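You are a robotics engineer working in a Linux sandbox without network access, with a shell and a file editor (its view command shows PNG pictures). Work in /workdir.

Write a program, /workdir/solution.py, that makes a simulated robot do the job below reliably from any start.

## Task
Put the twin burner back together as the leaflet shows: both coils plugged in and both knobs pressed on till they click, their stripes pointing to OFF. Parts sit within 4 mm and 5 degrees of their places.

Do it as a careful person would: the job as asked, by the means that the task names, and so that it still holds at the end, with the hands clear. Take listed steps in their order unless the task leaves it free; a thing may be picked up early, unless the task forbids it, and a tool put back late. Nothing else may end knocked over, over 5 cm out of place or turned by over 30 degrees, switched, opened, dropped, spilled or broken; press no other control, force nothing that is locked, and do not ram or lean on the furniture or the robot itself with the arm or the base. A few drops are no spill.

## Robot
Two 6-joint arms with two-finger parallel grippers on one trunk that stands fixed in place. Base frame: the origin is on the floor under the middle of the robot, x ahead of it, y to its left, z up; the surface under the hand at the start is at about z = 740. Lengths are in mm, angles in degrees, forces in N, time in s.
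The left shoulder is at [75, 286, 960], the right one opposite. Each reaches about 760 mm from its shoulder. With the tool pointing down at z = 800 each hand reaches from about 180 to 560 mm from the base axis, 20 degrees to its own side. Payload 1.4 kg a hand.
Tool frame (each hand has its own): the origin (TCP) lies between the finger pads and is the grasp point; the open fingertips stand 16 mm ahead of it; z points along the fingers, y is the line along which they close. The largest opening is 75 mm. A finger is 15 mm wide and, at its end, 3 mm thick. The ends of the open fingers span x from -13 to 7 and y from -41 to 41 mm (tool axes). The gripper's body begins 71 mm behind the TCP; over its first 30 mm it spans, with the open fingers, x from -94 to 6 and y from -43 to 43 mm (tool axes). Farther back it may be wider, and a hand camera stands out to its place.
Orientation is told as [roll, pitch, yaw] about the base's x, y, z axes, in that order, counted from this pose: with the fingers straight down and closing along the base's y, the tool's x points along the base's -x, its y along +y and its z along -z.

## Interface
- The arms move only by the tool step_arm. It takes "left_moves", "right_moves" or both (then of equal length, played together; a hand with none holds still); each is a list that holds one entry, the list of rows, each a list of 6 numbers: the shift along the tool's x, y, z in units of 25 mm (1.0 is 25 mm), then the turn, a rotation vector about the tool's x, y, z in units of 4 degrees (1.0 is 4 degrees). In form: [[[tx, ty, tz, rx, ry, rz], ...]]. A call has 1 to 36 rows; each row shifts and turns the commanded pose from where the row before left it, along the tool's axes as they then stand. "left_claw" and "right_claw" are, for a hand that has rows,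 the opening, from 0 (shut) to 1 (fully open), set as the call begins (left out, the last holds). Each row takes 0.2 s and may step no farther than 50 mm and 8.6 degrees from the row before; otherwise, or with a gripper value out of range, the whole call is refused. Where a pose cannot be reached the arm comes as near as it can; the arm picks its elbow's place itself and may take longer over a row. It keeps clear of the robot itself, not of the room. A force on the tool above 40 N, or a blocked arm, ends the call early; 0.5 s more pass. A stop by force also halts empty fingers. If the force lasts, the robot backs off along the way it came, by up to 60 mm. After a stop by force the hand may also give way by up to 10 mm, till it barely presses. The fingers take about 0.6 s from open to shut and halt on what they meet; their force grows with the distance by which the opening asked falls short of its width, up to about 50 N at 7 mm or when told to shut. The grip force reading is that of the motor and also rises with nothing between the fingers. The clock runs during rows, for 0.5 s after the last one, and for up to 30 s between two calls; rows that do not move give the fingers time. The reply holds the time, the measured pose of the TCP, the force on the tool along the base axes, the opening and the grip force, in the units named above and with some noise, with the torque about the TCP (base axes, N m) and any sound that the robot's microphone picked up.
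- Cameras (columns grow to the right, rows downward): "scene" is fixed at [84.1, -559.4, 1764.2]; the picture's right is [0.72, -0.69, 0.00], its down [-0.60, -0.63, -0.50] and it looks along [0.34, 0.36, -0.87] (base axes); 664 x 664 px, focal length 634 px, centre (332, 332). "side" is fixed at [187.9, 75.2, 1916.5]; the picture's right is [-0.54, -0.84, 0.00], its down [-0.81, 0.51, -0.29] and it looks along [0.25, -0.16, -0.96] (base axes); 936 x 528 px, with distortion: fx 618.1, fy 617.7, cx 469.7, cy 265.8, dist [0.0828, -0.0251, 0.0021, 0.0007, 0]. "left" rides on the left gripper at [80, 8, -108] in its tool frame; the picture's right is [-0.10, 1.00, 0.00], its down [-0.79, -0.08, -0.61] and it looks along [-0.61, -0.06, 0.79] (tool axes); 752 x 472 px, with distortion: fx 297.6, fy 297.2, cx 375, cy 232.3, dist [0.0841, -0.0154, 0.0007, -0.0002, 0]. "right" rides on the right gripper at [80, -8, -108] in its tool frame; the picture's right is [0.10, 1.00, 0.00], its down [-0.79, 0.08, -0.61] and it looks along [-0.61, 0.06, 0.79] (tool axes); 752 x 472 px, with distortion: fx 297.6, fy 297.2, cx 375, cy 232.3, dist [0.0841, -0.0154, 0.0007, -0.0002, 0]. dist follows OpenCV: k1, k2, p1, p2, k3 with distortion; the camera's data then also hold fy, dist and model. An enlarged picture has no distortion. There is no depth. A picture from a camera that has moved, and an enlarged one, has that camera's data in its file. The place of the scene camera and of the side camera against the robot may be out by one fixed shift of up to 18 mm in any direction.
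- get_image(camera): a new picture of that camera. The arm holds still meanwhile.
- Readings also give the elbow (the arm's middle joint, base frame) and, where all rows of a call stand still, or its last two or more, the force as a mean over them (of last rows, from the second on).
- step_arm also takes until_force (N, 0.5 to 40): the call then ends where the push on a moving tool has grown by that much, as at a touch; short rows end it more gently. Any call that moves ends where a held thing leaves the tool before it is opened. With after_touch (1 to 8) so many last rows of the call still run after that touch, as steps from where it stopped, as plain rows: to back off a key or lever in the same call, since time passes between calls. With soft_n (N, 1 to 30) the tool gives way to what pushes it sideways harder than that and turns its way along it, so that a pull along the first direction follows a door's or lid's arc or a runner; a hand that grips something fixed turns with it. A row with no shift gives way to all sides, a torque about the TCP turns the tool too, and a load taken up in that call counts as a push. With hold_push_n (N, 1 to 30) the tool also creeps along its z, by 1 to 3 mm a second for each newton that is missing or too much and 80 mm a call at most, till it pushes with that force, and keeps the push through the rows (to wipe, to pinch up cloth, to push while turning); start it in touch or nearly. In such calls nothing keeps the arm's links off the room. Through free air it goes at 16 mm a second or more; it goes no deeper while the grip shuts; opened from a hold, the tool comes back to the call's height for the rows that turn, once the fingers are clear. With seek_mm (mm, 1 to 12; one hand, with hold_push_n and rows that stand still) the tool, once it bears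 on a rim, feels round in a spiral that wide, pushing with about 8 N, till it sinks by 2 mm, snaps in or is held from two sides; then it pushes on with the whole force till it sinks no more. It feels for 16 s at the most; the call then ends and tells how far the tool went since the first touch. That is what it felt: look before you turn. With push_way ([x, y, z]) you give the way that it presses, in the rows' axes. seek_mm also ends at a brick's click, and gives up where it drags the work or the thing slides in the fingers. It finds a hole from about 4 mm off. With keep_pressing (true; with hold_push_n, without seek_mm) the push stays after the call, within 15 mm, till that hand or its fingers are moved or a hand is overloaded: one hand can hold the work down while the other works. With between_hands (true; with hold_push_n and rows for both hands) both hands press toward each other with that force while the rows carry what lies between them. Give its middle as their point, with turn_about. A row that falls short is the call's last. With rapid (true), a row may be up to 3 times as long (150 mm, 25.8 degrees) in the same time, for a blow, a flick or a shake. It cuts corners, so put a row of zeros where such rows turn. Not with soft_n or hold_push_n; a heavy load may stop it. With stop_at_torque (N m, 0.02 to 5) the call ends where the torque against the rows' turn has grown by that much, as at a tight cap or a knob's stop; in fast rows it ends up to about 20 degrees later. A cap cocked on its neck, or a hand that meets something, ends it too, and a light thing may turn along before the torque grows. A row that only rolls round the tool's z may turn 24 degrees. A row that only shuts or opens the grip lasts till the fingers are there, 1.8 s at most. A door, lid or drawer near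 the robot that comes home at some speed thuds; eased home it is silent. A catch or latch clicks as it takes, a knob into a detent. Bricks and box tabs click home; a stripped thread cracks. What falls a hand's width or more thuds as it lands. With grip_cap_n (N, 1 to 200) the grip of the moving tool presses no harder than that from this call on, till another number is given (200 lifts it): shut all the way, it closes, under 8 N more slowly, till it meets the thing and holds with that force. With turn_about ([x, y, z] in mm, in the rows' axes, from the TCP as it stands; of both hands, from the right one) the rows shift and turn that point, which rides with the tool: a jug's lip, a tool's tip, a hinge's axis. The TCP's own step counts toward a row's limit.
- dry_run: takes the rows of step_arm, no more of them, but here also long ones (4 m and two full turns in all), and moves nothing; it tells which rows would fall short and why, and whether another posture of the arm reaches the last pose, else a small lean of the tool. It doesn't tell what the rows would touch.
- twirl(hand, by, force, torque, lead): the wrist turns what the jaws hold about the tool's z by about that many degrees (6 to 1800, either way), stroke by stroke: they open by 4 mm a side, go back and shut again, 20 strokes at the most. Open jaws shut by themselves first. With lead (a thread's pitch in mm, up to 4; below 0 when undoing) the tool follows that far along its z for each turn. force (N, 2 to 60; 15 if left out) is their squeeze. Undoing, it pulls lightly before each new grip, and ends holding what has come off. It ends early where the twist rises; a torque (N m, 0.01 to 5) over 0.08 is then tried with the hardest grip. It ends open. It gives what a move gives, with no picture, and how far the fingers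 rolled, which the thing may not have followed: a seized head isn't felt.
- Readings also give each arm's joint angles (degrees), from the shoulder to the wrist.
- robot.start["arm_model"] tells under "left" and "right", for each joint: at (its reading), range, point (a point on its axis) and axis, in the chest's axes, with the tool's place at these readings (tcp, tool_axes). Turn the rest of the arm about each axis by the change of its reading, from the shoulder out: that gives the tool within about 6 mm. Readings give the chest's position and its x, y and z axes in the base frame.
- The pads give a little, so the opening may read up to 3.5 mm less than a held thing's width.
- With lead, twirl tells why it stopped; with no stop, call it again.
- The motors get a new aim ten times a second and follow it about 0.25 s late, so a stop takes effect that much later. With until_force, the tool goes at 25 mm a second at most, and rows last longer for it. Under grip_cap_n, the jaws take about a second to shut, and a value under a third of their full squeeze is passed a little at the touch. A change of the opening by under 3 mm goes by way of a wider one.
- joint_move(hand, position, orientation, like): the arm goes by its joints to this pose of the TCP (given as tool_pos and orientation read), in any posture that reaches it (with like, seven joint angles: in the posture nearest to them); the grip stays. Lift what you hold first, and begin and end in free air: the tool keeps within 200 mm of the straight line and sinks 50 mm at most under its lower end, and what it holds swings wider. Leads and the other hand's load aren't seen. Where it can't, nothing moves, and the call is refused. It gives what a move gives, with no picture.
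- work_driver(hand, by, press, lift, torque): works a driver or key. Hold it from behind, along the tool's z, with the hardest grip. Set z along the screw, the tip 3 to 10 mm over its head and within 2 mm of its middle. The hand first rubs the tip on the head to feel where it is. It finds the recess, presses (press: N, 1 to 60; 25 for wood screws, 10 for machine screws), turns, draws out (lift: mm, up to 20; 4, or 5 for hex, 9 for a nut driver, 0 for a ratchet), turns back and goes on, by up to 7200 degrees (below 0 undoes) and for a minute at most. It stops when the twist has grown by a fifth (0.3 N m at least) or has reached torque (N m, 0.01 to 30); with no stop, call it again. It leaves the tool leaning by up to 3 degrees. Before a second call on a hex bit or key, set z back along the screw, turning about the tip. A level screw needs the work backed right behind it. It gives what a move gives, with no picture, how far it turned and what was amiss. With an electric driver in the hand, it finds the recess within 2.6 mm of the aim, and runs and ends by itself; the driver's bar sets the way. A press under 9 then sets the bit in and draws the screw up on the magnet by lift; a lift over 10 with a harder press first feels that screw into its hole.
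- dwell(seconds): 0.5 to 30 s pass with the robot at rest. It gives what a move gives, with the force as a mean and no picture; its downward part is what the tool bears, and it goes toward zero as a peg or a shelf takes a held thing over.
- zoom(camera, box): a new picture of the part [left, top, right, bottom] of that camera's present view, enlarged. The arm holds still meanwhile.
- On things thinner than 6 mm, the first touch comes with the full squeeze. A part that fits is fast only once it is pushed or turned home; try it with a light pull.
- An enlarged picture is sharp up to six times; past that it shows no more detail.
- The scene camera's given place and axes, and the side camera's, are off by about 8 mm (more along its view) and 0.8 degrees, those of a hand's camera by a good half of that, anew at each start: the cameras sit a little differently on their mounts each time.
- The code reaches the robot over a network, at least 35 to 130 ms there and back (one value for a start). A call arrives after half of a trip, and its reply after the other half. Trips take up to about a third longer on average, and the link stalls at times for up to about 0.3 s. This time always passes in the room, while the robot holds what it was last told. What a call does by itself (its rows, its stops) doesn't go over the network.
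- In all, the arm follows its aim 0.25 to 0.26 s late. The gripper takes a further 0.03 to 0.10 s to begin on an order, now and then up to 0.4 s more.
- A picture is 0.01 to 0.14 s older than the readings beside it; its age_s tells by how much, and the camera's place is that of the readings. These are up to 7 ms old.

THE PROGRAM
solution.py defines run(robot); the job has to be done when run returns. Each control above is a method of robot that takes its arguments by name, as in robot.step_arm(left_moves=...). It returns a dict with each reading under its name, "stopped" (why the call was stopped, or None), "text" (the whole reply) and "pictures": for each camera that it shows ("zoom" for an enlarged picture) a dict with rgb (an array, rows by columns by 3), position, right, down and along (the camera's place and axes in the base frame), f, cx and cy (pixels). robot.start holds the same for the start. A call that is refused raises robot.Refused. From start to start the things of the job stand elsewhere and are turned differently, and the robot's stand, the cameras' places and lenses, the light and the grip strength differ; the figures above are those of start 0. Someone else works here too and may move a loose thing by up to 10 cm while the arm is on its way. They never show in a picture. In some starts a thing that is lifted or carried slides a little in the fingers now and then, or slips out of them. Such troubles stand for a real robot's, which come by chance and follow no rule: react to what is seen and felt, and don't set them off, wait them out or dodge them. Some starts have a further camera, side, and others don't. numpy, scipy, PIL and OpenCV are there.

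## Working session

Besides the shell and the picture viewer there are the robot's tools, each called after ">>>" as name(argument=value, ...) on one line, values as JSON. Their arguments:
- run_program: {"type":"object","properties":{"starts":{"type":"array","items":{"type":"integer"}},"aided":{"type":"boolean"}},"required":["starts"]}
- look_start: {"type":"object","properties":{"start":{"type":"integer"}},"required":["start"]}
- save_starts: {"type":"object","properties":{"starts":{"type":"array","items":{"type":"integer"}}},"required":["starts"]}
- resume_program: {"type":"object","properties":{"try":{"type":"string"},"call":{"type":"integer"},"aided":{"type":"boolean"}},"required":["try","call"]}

Start 0 reads:
t: 0.0
left_tool_pos: [261.1, 72.1, 981.6]
left_orientation: [-1.6, 0.0, -0.8]
left_ft_force: [0.4, -0.5, -0.4]
left_moment: [-0.03, 0.03, -0.01]
left_width: 75.2
left_grip_force: 0.1
left_joint angles: [42.4, 12.8, 0.0, 90.0, 76.1, 88.8, 41.6]
left_elbow: [119.5, 243.8, 1217.9]
right_tool_pos: [244.7, -481.9, 1007.1]
right_orientation: [0.3, 0.6, -0.7]
right_ft_force: [0.0, -0.4, 0.3]
right_moment: [0.02, -0.01, -0.01]
right_width: 74.7
right_grip_force: 0.1
right_joint angles: [-38.5, 5.2, 0.0, 93.0, 82.4, 90.1, -37.8]
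right_elbow: [95.9, -326.3, 1221.7]
chest position: [0.0, 0.0, 960.1]
chest axes: [[1.0, 0.0, 0.0], [0.0, 1.0, 0.0], [0.0, 0.0, 1.0]]
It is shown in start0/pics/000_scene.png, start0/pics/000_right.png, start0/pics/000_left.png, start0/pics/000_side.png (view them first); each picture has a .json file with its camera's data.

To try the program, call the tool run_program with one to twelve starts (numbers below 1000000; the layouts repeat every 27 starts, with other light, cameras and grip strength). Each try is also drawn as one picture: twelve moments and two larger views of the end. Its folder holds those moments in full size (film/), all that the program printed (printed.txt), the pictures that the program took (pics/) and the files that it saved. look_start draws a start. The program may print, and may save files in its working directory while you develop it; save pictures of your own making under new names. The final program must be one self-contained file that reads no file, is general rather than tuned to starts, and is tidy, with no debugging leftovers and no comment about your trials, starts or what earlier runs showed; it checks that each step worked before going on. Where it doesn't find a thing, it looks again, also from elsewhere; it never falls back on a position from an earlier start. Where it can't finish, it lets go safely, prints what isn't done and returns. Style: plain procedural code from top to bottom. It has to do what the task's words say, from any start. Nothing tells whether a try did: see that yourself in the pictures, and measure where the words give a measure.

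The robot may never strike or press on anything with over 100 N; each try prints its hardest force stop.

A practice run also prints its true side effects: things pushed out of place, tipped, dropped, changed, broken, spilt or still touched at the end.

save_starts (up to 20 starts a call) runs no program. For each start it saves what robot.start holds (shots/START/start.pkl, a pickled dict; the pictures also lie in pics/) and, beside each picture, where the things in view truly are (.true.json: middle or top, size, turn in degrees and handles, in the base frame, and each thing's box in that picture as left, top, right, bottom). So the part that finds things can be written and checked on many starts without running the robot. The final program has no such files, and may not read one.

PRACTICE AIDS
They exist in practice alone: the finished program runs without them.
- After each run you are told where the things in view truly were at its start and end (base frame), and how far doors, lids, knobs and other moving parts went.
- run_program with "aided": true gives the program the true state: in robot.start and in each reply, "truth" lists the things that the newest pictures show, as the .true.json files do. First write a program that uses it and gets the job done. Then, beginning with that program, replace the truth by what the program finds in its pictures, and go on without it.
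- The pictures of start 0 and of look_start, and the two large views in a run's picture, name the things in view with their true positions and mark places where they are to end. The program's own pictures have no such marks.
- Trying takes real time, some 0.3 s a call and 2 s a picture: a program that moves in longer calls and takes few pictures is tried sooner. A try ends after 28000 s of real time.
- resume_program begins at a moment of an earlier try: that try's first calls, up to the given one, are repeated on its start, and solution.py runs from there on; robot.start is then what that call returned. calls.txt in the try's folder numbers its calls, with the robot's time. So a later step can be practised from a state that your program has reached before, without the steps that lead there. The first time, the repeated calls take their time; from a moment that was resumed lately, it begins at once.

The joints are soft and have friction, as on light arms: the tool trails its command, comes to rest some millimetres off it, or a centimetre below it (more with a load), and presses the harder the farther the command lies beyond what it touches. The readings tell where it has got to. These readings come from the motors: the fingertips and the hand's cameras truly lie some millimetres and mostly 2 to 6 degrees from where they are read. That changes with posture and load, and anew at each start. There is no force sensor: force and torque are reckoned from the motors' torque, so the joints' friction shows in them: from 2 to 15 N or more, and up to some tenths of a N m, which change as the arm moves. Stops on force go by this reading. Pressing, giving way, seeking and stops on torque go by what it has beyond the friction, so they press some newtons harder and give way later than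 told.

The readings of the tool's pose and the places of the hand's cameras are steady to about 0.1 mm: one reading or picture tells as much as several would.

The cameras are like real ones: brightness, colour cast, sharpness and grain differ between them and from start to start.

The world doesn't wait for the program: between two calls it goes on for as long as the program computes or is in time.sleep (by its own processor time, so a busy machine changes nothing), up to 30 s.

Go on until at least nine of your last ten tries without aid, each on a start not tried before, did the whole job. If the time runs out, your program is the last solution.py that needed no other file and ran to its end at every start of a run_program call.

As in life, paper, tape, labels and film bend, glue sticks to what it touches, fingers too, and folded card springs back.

```bash
cd /workdir; ls -laR . | head -50; for f in start0/pics/*.json; do echo $f; cat $f; echo; done; nproc; free -g; python3 -V; pip list 2>/dev/null
```

```text
.:
total 16
drwxr-xr-x  4 agent agent 4096 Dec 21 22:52 .
drwxr-xr-x 22 root  root  4096 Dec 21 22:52 ..
drwxr-xr-x  2 agent agent 4096 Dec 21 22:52 pics
drwxr-xr-x  3 agent agent 4096 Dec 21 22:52 start0

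./pics:
total 8
drwxr-xr-x 2 agent agent 4096 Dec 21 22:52 .
drwxr-xr-x 4 agent agent 4096 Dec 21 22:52 ..

./start0:
total 12
drwxr-xr-x 3 agent agent 4096 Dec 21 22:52 .
drwxr-xr-x 4 agent agent 4096 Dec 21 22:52 ..
drwxr-xr-x 2 agent agent 4096 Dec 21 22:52 pics

./start0/pics:
total 2184
drwxr-xr-x 2 agent agent   4096 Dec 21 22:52 .
drwxr-xr-x 3 agent agent   4096 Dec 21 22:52 ..
-rw-r--r-- 1 agent agent    275 Jan  1  1970 000_left.json
-rw-r--r-- 1 agent agent 433848 Jan  1  1970 000_left.png
-rw-r--r-- 1 agent agent    275 Jan  1  1970 000_right.json
-rw-r--r-- 1 agent agent 457021 Jan  1  1970 000_right.png
-rw-r--r-- 1 agent agent    194 Jan  1  1970 000_scene.json
-rw-r--r-- 1 agent agent 649895 Jan  1  1970 000_scene.png
-rw-r--r-- 1 agent agent    274 Jan  1  1970 000_side.json
-rw-r--r-- 1 agent agent 666550 Jan  1  1970 000_side.png
start0/pics/000_left.json
{"position": [181.9, 83.6, 1089.7], "right": [0.112, 0.9933, -0.0282], "down": [0.7866, -0.0713, 0.6134], "along": [0.6073, -0.0909, -0.7893], "f": 297.6, "cx": 375.0, "cy": 232.3, "fy": 297.2, "dist": [0.0841, -0.0154, 0.0007, -0.0002, 0], "model": "radial", "age_s": 0.025}
start0/pics/000_right.json
{"position": [165.7, -489.3, 1115.7], "right": [-0.0844, 0.9965, 0.0058], "down": [0.7948, 0.0638, 0.6035], "along": [0.601, 0.0555, -0.7973], "f": 297.6, "cx": 375.0, "cy": 232.3, "fy": 297.2, "dist": [0.0841, -0.0154, 0.0007, -0.0002, 0], "model": "radial", "age_s": 0.028}
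start0/pics/000_scene.json
{"position": [84.1, -559.4, 1764.2], "right": [0.7218, -0.6921, 0.0], "down": [-0.6012, -0.627, -0.4954], "along": [0.3429, 0.3576, -0.8687], "f": 633.7, "cx": 332.0, "cy": 332.0, "age_s": 0.07}
start0/pics/000_side.json
{"position": [187.9, 75.2, 1916.5], "right": [-0.5377, -0.8431, 0.0], "down": [-0.8065, 0.5144, -0.2913], "along": [0.2456, -0.1567, -0.9566], "f": 618.1, "cx": 469.7, "cy": 265.8, "fy": 617.7, "dist": [0.0828, -0.0251, 0.0021, 0.0007, 0], "model": "radial", "age_s": 0.083}
2
               total        used        free      shared  buff/cache   available
Mem:               3           0           3           0           0           3
Swap:              0           0           0
Python 3.13.15
```

View /workdir/start0/pics/000_scene.png

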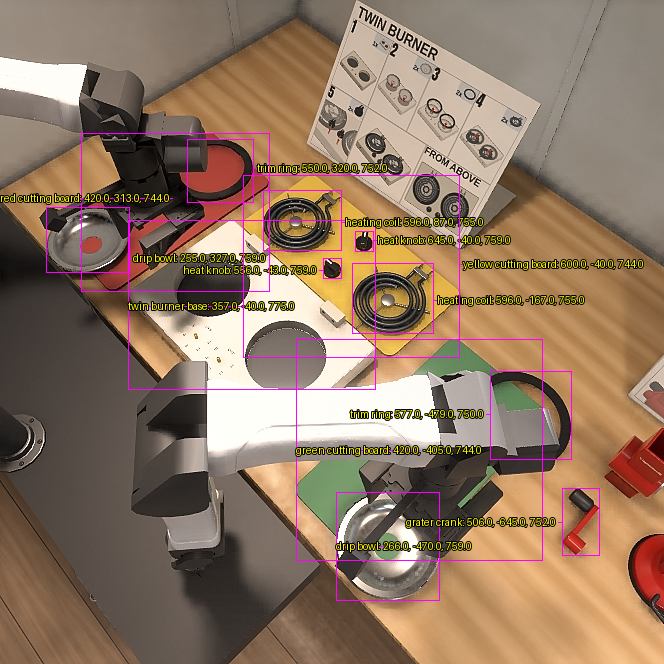

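View /workdir/start0/pics/000_right.png

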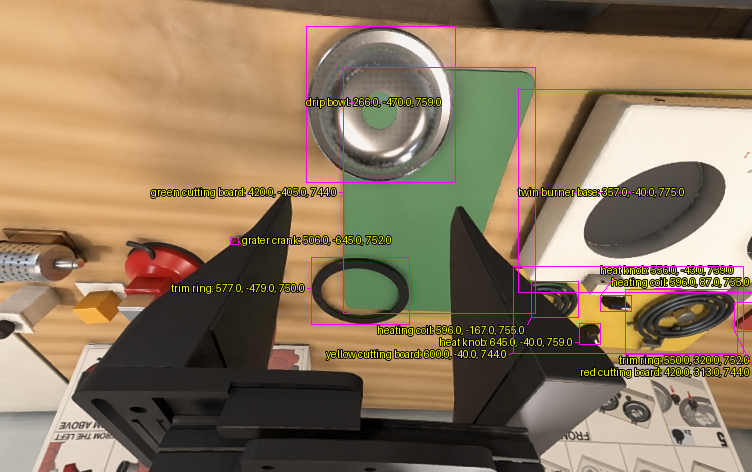

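View /workdir/start0/pics/000_left.png

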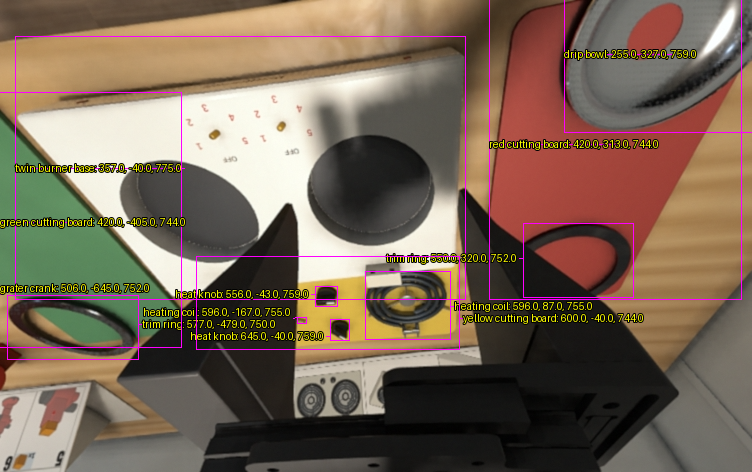

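View /workdir/start0/pics/000_side.png

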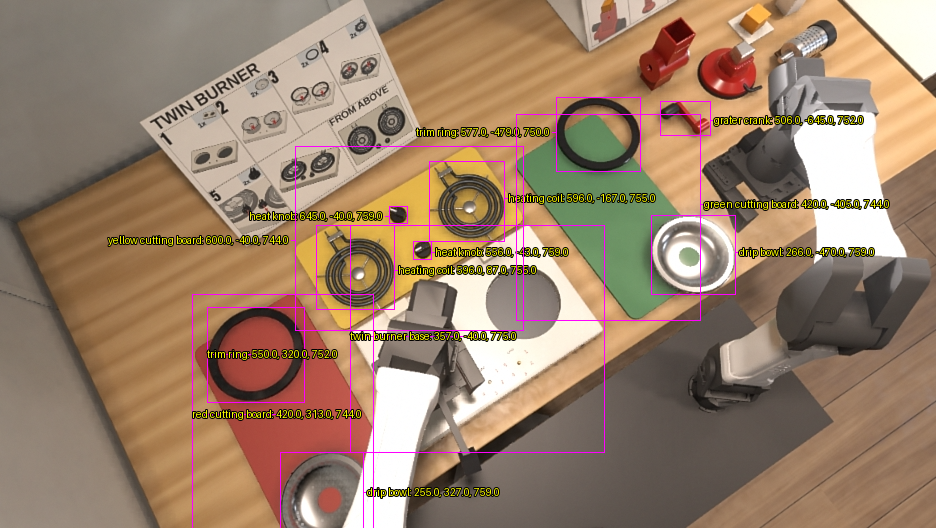

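>>> save_starts(starts=[0,1,2,3,4,5,6,7,8,9,10,11,12,13,14,15,16,17,18,19])

```text
shots/0: start.pkl, pics/000_scene.true.json, pics/000_right.true.json, pics/000_left.true.json, pics/000_side.true.json
shots/1: start.pkl, pics/000_scene.true.json, pics/000_right.true.json, pics/000_left.true.json, pics/000_side.true.json
shots/2: start.pkl, pics/000_scene.true.json, pics/000_right.true.json, pics/000_left.true.json, pics/000_side.true.json
shots/3: start.pkl, pics/000_scene.true.json, pics/000_right.true.json, pics/000_left.true.json, pics/000_side.true.json
shots/4: start.pkl, pics/000_scene.true.json, pics/000_right.true.json, pics/000_left.true.json, pics/000_side.true.json
shots/5: start.pkl, pics/000_scene.true.json, pics/000_right.true.json, pics/000_left.true.json, pics/000_side.true.json
shots/6: start.pkl, pics/000_scene.true.json, pics/000_right.true.json, pics/000_left.true.json, pics/000_side.true.json
shots/7: start.pkl, pics/000_scene.true.json, pics/000_right.true.json, pics/000_left.true.json, pics/000_side.true.json
shots/8: start.pkl, pics/000_scene.true.json, pics/000_right.true.json, pics/000_left.true.json, pics/000_side.true.json
shots/9: start.pkl, pics/000_scene.true.json, pics/000_right.true.json, pics/000_left.true.json, pics/000_side.true.json
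shots/10: start.pkl, pics/000_scene.true.json, pics/000_right.true.json, pics/000_left.true.json, pics/000_side.true.json
shots/11: start.pkl, pics/000_scene.true.json, pics/000_right.true.json, pics/000_left.true.json, pics/000_side.true.json
shots/12: start.pkl, pics/000_scene.true.json, pics/000_right.true.json, pics/000_left.true.json, pics/000_side.true.json
shots/13: start.pkl, pics/000_scene.true.json, pics/000_right.true.json, pics/000_left.true.json, pics/000_side.true.json
shots/14: start.pkl, pics/000_scene.true.json, pics/000_right.true.json, pics/000_left.true.json, pics/000_side.true.json
shots/15: start.pkl, pics/000_scene.true.json, pics/000_right.true.json, pics/000_left.true.json, pics/000_side.true.json
shots/16: start.pkl, pics/000_scene.true.json, pics/000_right.true.json, pics/000_left.true.json, pics/000_side.true.json
shots/17: start.pkl, pics/000_scene.true.json, pics/000_right.true.json, pics/000_left.true.json, pics/000_side.true.json
shots/18: start.pkl, pics/000_scene.true.json, pics/000_right.true.json, pics/000_left.true.json, pics/000_side.true.json
shots/19: start.pkl, pics/000_scene.true.json, pics/000_right.true.json, pics/000_left.true.json, pics/000_side.true.json
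```

```bash
cd /workdir; cat > solution.py <<'EOF'
import numpy as np
def run(robot):
    s = robot.start
    for k, v in s.items():
        if k != 'pictures':
            print(k, ':', v)
    print([m for m in dir(robot) if not m.startswith('_')])
    for box in ([310,0,550,240],[325,10,425,110],[400,40,540,180],[310,80,420,190],[400,130,500,230],[250,175,360,285],[340,245,450,355],[170,300,280,410],[290,270,400,380],[300,200,400,300]):
        r = robot.zoom(camera='scene', box=box)
        print(r['text'])
    for box in ([140,0,420,240],[300,210,410,320],[410,150,520,260]):
        r = robot.zoom(camera='side', box=box)
    print({k:(v if k!='rgb' else v.shape) for k,v in r['pictures']['zoom'].items()})
EOF
```

```text
(no output)
```

>>> run_program(starts=[0], aided=true)

```text
start 0: the program ran to its end; ended at 1 s after 13 calls; force stops 0; side effects: none; picture: runs/002_start0/film.png
truly, at the start (base frame, mm): twin burner base middle [357.0, -40.0, 775.0], turned -90.0 degrees; drip bowl middle [255.0, 327.0, 759.0], turned 157.0 degrees; trim ring middle [550.0, 320.0, 752.0], turned -114.0 degrees; drip bowl middle [266.0, -470.0, 759.0], turned -107.0 degrees; trim ring middle [577.0, -479.0, 750.0], turned 78.0 degrees; heating coil middle [596.0, 87.0, 755.0], turned -90.0 degrees; heat knob middle [556.0, -43.0, 759.0], turned -2.0 degrees; heating coil middle [596.0, -167.0, 755.0], turned -90.0 degrees; heat knob middle [645.0, -40.0, 759.0], turned -55.0 degrees; green cutting board middle [420.0, -405.0, 744.0], turned -89.0 degrees; red cutting board middle [420.0, 313.0, 744.0], turned -90.0 degrees; grater crank middle [506.0, -645.0, 752.0], turned 162.0 degrees; yellow cutting board middle [600.0, -40.0, 744.0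], turned -90.0 degrees
truly, at the end (base frame, mm): twin burner base middle [357.0, -40.0, 775.0], turned -90.0 degrees; drip bowl middle [255.0, 327.0, 759.0], turned 157.0 degrees; trim ring middle [550.0, 320.0, 752.0], turned -114.0 degrees; drip bowl middle [266.0, -470.0, 759.0], turned -107.0 degrees; trim ring middle [577.0, -479.0, 750.0], turned 78.0 degrees; heating coil middle [596.0, 87.0, 755.0], turned -90.0 degrees; heat knob middle [556.0, -43.0, 759.0], turned -2.0 degrees; heating coil middle [596.0, -167.0, 755.0], turned -90.0 degrees; heat knob middle [645.0, -40.0, 759.0], turned -55.0 degrees; green cutting board middle [420.0, -405.0, 744.0], turned -89.0 degrees; red cutting board middle [420.0, 313.0, 744.0], turned -90.0 degrees; grater crank middle [506.0, -645.0, 752.0], turned 162.0 degrees; yellow cutting board middle [600.0, -40.0, 744.0], turned -90.0 degrees
90.0, 'tilt': 0, 'foot_top_z': [740.0, 748.0]}, {'name': 'grater crank', 'centre': [506.0, -645.0, 752.0], 'size': [24.0, 86.0, 60.0], 'yaw': 162.0, 'tilt': 90, 'foot_top_z': [740.0, 764.0]}, {'name': 'yellow cutting board', 'centre': [600.0, -40.0, 744.0], 'size': [416.0, 196.0, 8.0], 'yaw': -90.0, 'tilt': 0, 'foot_top_z': [740.0, 748.0]}]
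arm_model : {'left': {'at': [42.42, 12.79, 0.0, 90.0, 76.15, 88.83, 41.63], 'range': [[-148.0, 173.0], [-88.0, 118.0], [0.0, 0.0], [2.0, 175.0], [-88.0, 88.0], [2.0, 178.0], [-118.0, 118.0]], 'point': [[60.0, 300.0, -40.9], [74.7, 286.5, 0.0], [74.7, 286.5, 0.0], [117.9, 247.1, 257.4], [304.1, 76.9, 261.7], [334.3, 49.4, 188.5], [305.1, 75.1, 152.4]], 'axis': [[0.0, 0.0, -1.0], [0.6745, 0.7383, 0.0], [0.0, 0.0, 0.0], [0.6745, 0.7383, 0.0], [0.6745, 0.7383, 0.0], [0.7381, -0.6744, 0.0185], [0.0002, 0.0276, 0.9996]], 'slides': [False, False, False, False, False, False, False], 'tcp': [261.1, 72.1, 21.5], 'tool_axes': [[-0.9999, 0.0139, -0.0002], [0.0139, 0.9995, -0.0276], [-0.0002, -0.0276, -0.9996]]}, 'right': {'at': [-38.49, 5.25, 0.0, 93.03, 82.39, 90.11, -37.78], 'range': [[-148.0, 173.0], [-88.0, 118.0], [0.0, 0.0], [2.0, 175.0], [-88.0, 88.0], [2.0, 178.0], [-118.0, 118.0]], 'point': [[60.0, -300.0, -40.9], [75.7, -312.4, 0.0], [75.7, -312.4, 0.0], [94.6, -327.5, 262.9], [291.1, -483.7, 287.0], [321.3, -507.8, 212.5], [290.0, -483.0, 177.7]], 'axis': [[0.0, 0.0, 1.0], [0.6224, 0.7827, 0.0], [0.0, 0.0, 0.0], [0.6224, 0.7827, 0.0], [0.6224, 0.7827, 0.0], [-0.7826, 0.6224, 0.0116], [-0.0103, 0.0057, -0.9999]], 'slides': [False, False, False, False, False, False, False], 'tcp': [244.7, -481.7, 47.2], 'tool_axes': [[-0.9999, 0.0124, 0.0104], [0.0125, 0.9999, 0.0056], [-0.0103, 0.0057, -0.9999]]}}
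['Refused', 'start']
2.77 times; it has an f, cx and cy of its own
6.64 times; it has an f, cx and cy of its own
4.74 times; it has an f, cx and cy of its own
6.04 times; it has an f, cx and cy of its own
6.64 times; it has an f, cx and cy of its own
6.04 times; it has an f, cx and cy of its own
6.04 times; it has an f, cx and cy of its own
6.04 times; it has an f, cx and cy of its own
6.04 times; it has an f, cx and cy of its own
6.64 times; it has an f, cx and cy of its own
{'position': array([ 187.9,   75.2, 1916.5]), 'right': array([-0.5377, -0.8431,  0.    ]), 'down': array([-0.8065,  0.5144, -0.2913]), 'along': array([ 0.2456, -0.1567, -0.9566]), 'f': 2957.2, 'cx': 490.3, 'cy': 553.2, 'age_s': 0.064, 'rgb': (526, 936, 3)}
```

```bash
cd /workdir; ls -R runs | head -60; cat runs/002_start0/printed.txt | head -c 9000; cat runs/002_start0/calls.txt
```

```text
runs:
002_start0

runs/002_start0:
calls.txt
film
film.png
pics
printed.txt
solution.py

runs/002_start0/film:
00_0s.png
01_0s.png
02_0s.png
03_0s.png
04_0s.png
05_0s.png
06_1s.png
07_1s.png
08_1s.png
09_1s.png
10_1s.png
11_1s.png

runs/002_start0/pics:
000_left.json
000_left.png
000_right.json
000_right.png
000_scene.json
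000_scene.png
000_side.json
000_side.png
001_zoom.json
001_zoom.png
002_zoom.json
002_zoom.png
003_zoom.json
003_zoom.png
004_zoom.json
004_zoom.png
005_zoom.json
005_zoom.png
006_zoom.json
006_zoom.png
007_zoom.json
007_zoom.png
008_zoom.json
008_zoom.png
009_zoom.json
009_zoom.png
010_zoom.json
010_zoom.png
011_zoom.json
011_zoom.png
012_zoom.json
012_zoom.png
013_zoom.json
013_zoom.png
stopped : None
text : t: 0.0
left_tool_pos: [261.1, 72.1, 981.6]
left_orientation: [-1.6, 0.0, -0.8]
left_ft_force: [0.4, -0.5, -0.4]
left_moment: [-0.03, 0.03, -0.01]
left_width: 75.2
left_grip_force: 0.1
left_joint angles: [42.4, 12.8, 0.0, 90.0, 76.1, 88.8, 41.6]
left_elbow: [119.5, 243.8, 1217.9]
right_tool_pos: [244.7, -481.9, 1007.1]
right_orientation: [0.3, 0.6, -0.7]
right_ft_force: [0.0, -0.4, 0.3]
right_moment: [0.02, -0.01, -0.01]
right_width: 74.7
right_grip_force: 0.1
right_joint angles: [-38.5, 5.2, 0.0, 93.0, 82.4, 90.1, -37.8]
right_elbow: [95.9, -326.3, 1221.7]
chest position: [0.0, 0.0, 960.1]
chest axes: [[1.0, 0.0, 0.0], [0.0, 1.0, 0.0], [0.0, 0.0, 1.0]]
t : 0.0
left_tool_pos : [261.1, 72.1, 981.6]
left_orientation : [-1.6, 0.0, -0.8]
left_ft_force : [0.4, -0.5, -0.4]
left_moment : [-0.03, 0.03, -0.01]
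left_width : 75.2
left_grip_force : 0.1
left_joint angles : [42.4, 12.8, 0.0, 90.0, 76.1, 88.8, 41.6]
left_elbow : [119.5, 243.8, 1217.9]
right_tool_pos : [244.7, -481.9, 1007.1]
right_orientation : [0.3, 0.6, -0.7]
right_ft_force : [0.0, -0.4, 0.3]
right_moment : [0.02, -0.01, -0.01]
right_width : 74.7
right_grip_force : 0.1
right_joint angles : [-38.5, 5.2, 0.0, 93.0, 82.4, 90.1, -37.8]
right_elbow : [95.9, -326.3, 1221.7]
chest position : [0.0, 0.0, 960.1]
chest axes : [[1.0, 0.0, 0.0], [0.0, 1.0, 0.0], [0.0, 0.0, 1.0]]
truth : [{'name': 'twin burner base', 'centre': [357.0, -40.0, 775.0], 'size': [390.0, 244.0, 70.0], 'yaw': -90.0, 'tilt': 0, 'foot_top_z': [740.0, 810.0]}, {'name': 'drip bowl', 'centre': [255.0, 327.0, 759.0], 'size': [156.0, 156.0, 23.0], 'yaw': 157.0, 'tilt': 0, 'foot_top_z': [748.0, 771.0]}, {'name': 'trim ring', 'centre': [550.0, 320.0, 752.0], 'size': [172.0, 172.0, 8.0], 'yaw': -114.0, 'tilt': 0, 'foot_top_z': [748.0, 756.0]}, {'name': 'drip bowl', 'centre': [266.0, -470.0, 759.0], 'size': [156.0, 156.0, 23.0], 'yaw': -107.0, 'tilt': 0, 'foot_top_z': [748.0, 771.0]}, {'name': 'trim ring', 'centre': [577.0, -479.0, 750.0], 'size': [172.0, 172.0, 8.0], 'yaw': 78.0, 'tilt': 4, 'foot_top_z': [737.0, 763.0]}, {'name': 'heating coil', 'centre': [596.0, 87.0, 755.0], 'size': [141.0, 15.0, 194.0], 'yaw': -90.0, 'tilt': 90, 'foot_top_z': [748.0, 763.0]}, {'name': 'heat knob', 'centre': [556.0, -43.0, 759.0], 'size': [34.0, 34.0, 22.0], 'yaw': -2.0, 'tilt': 0, 'foot_top_z': [748.0, 770.0]}, {'name': 'heating coil', 'centre': [596.0, -167.0, 755.0], 'size': [141.0, 15.0, 194.0], 'yaw': -90.0, 'tilt': 90, 'foot_top_z': [748.0, 763.0]}, {'name': 'heat knob', 'centre': [645.0, -40.0, 759.0], 'size': [34.0, 34.0, 22.0], 'yaw': -55.0, 'tilt': 0, 'foot_top_z':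 [748.0, 770.0]}, {'name': 'green cutting board', 'centre': [420.0, -405.0, 744.0], 'size': [206.0, 396.0, 8.0], 'yaw': -89.0, 'tilt': 0, 'foot_top_z': [740.0, 748.0]}, {'name': 'red cutting board', 'centre': [420.0, 313.0, 744.0], 'size': [206.0, 396.0, 8.0], 'yaw': -90.0, 'tilt': 0, 'foot_top_z': [740.0, 748.0]}, {'name': 'grater crank', 'centre': [506.0, -645.0, 752.0], 'size': [24.0, 86.0, 60.0], 'yaw': 162.0, 'tilt': 90, 'foot_top_z': [740.0, 764.0]}, {'name': 'yellow cutting board', 'centre': [600.0, -40.0, 744.0], 'size': [416.0, 196.0, 8.0], 'yaw': -90.0, 'tilt': 0, 'foot_top_z': [740.0, 748.0]}]
arm_model : {'left': {'at': [42.42, 12.79, 0.0, 90.0, 76.15, 88.83, 41.63], 'range': [[-148.0, 173.0], [-88.0, 118.0], [0.0, 0.0], [2.0, 175.0], [-88.0, 88.0], [2.0, 178.0], [-118.0, 118.0]], 'point': [[60.0, 300.0, -40.9], [74.7, 286.5, 0.0], [74.7, 286.5, 0.0], [117.9, 247.1, 257.4], [304.1, 76.9, 261.7], [334.3, 49.4, 188.5], [305.1, 75.1, 152.4]], 'axis': [[0.0, 0.0, -1.0], [0.6745, 0.7383, 0.0], [0.0, 0.0, 0.0], [0.6745, 0.7383, 0.0], [0.6745, 0.7383, 0.0], [0.7381, -0.6744, 0.0185], [0.0002, 0.0276, 0.9996]], 'slides': [False, False, False, False, False, False, False], 'tcp': [261.1, 72.1, 21.5], 'tool_axes': [[-0.9999, 0.0139, -0.0002], [0.0139, 0.9995, -0.0276], [-0.0002, -0.0276, -0.9996]]}, 'right': {'at': [-38.49, 5.25, 0.0, 93.03, 82.39, 90.11, -37.78], 'range': [[-148.0, 173.0], [-88.0, 118.0], [0.0, 0.0], [2.0, 175.0], [-88.0, 88.0], [2.0, 178.0], [-118.0, 118.0]], 'point': [[60.0, -300.0, -40.9], [75.7, -312.4, 0.0], [75.7, -312.4, 0.0], [94.6, -327.5, 262.9], [291.1, -483.7, 287.0], [321.3, -507.8, 212.5], [290.0, -483.0, 177.7]], 'axis': [[0.0, 0.0, 1.0], [0.6224, 0.7827, 0.0], [0.0, 0.0, 0.0], [0.6224, 0.7827, 0.0], [0.6224, 0.7827, 0.0], [-0.7826, 0.6224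, 0.0116], [-0.0103, 0.0057, -0.9999]], 'slides': [False, False, False, False, False, False, False], 'tcp': [244.7, -481.7, 47.2], 'tool_axes': [[-0.9999, 0.0124, 0.0104], [0.0125, 0.9999, 0.0056], [-0.0103, 0.0057, -0.9999]]}}
['Refused', 'start']
2.77 times; it has an f, cx and cy of its own
6.64 times; it has an f, cx and cy of its own
4.74 times; it has an f, cx and cy of its own
6.04 times; it has an f, cx and cy of its own
6.64 times; it has an f, cx and cy of its own
6.04 times; it has an f, cx and cy of its own
6.04 times; it has an f, cx and cy of its own
6.04 times; it has an f, cx and cy of its own
6.04 times; it has an f, cx and cy of its own
6.64 times; it has an f, cx and cy of its own
{'position': array([ 187.9,   75.2, 1916.5]), 'right': array([-0.5377, -0.8431,  0.    ]), 'down': array([-0.8065,  0.5144, -0.2913]), 'along': array([ 0.2456, -0.1567, -0.9566]), 'f': 2957.2, 'cx': 490.3, 'cy': 553.2, 'age_s': 0.064, 'rgb': (526, 936, 3)}
1 0.1 s zoom
2 0.2 s zoom
3 0.3 s zoom
4 0.4 s zoom
5 0.5 s zoom
6 0.6 s zoom
7 0.8 s zoom
8 0.9 s zoom
9 1.0 s zoom
10 1.1 s zoom
11 1.2 s zoom
12 1.3 s zoom
13 1.4 s zoom
```

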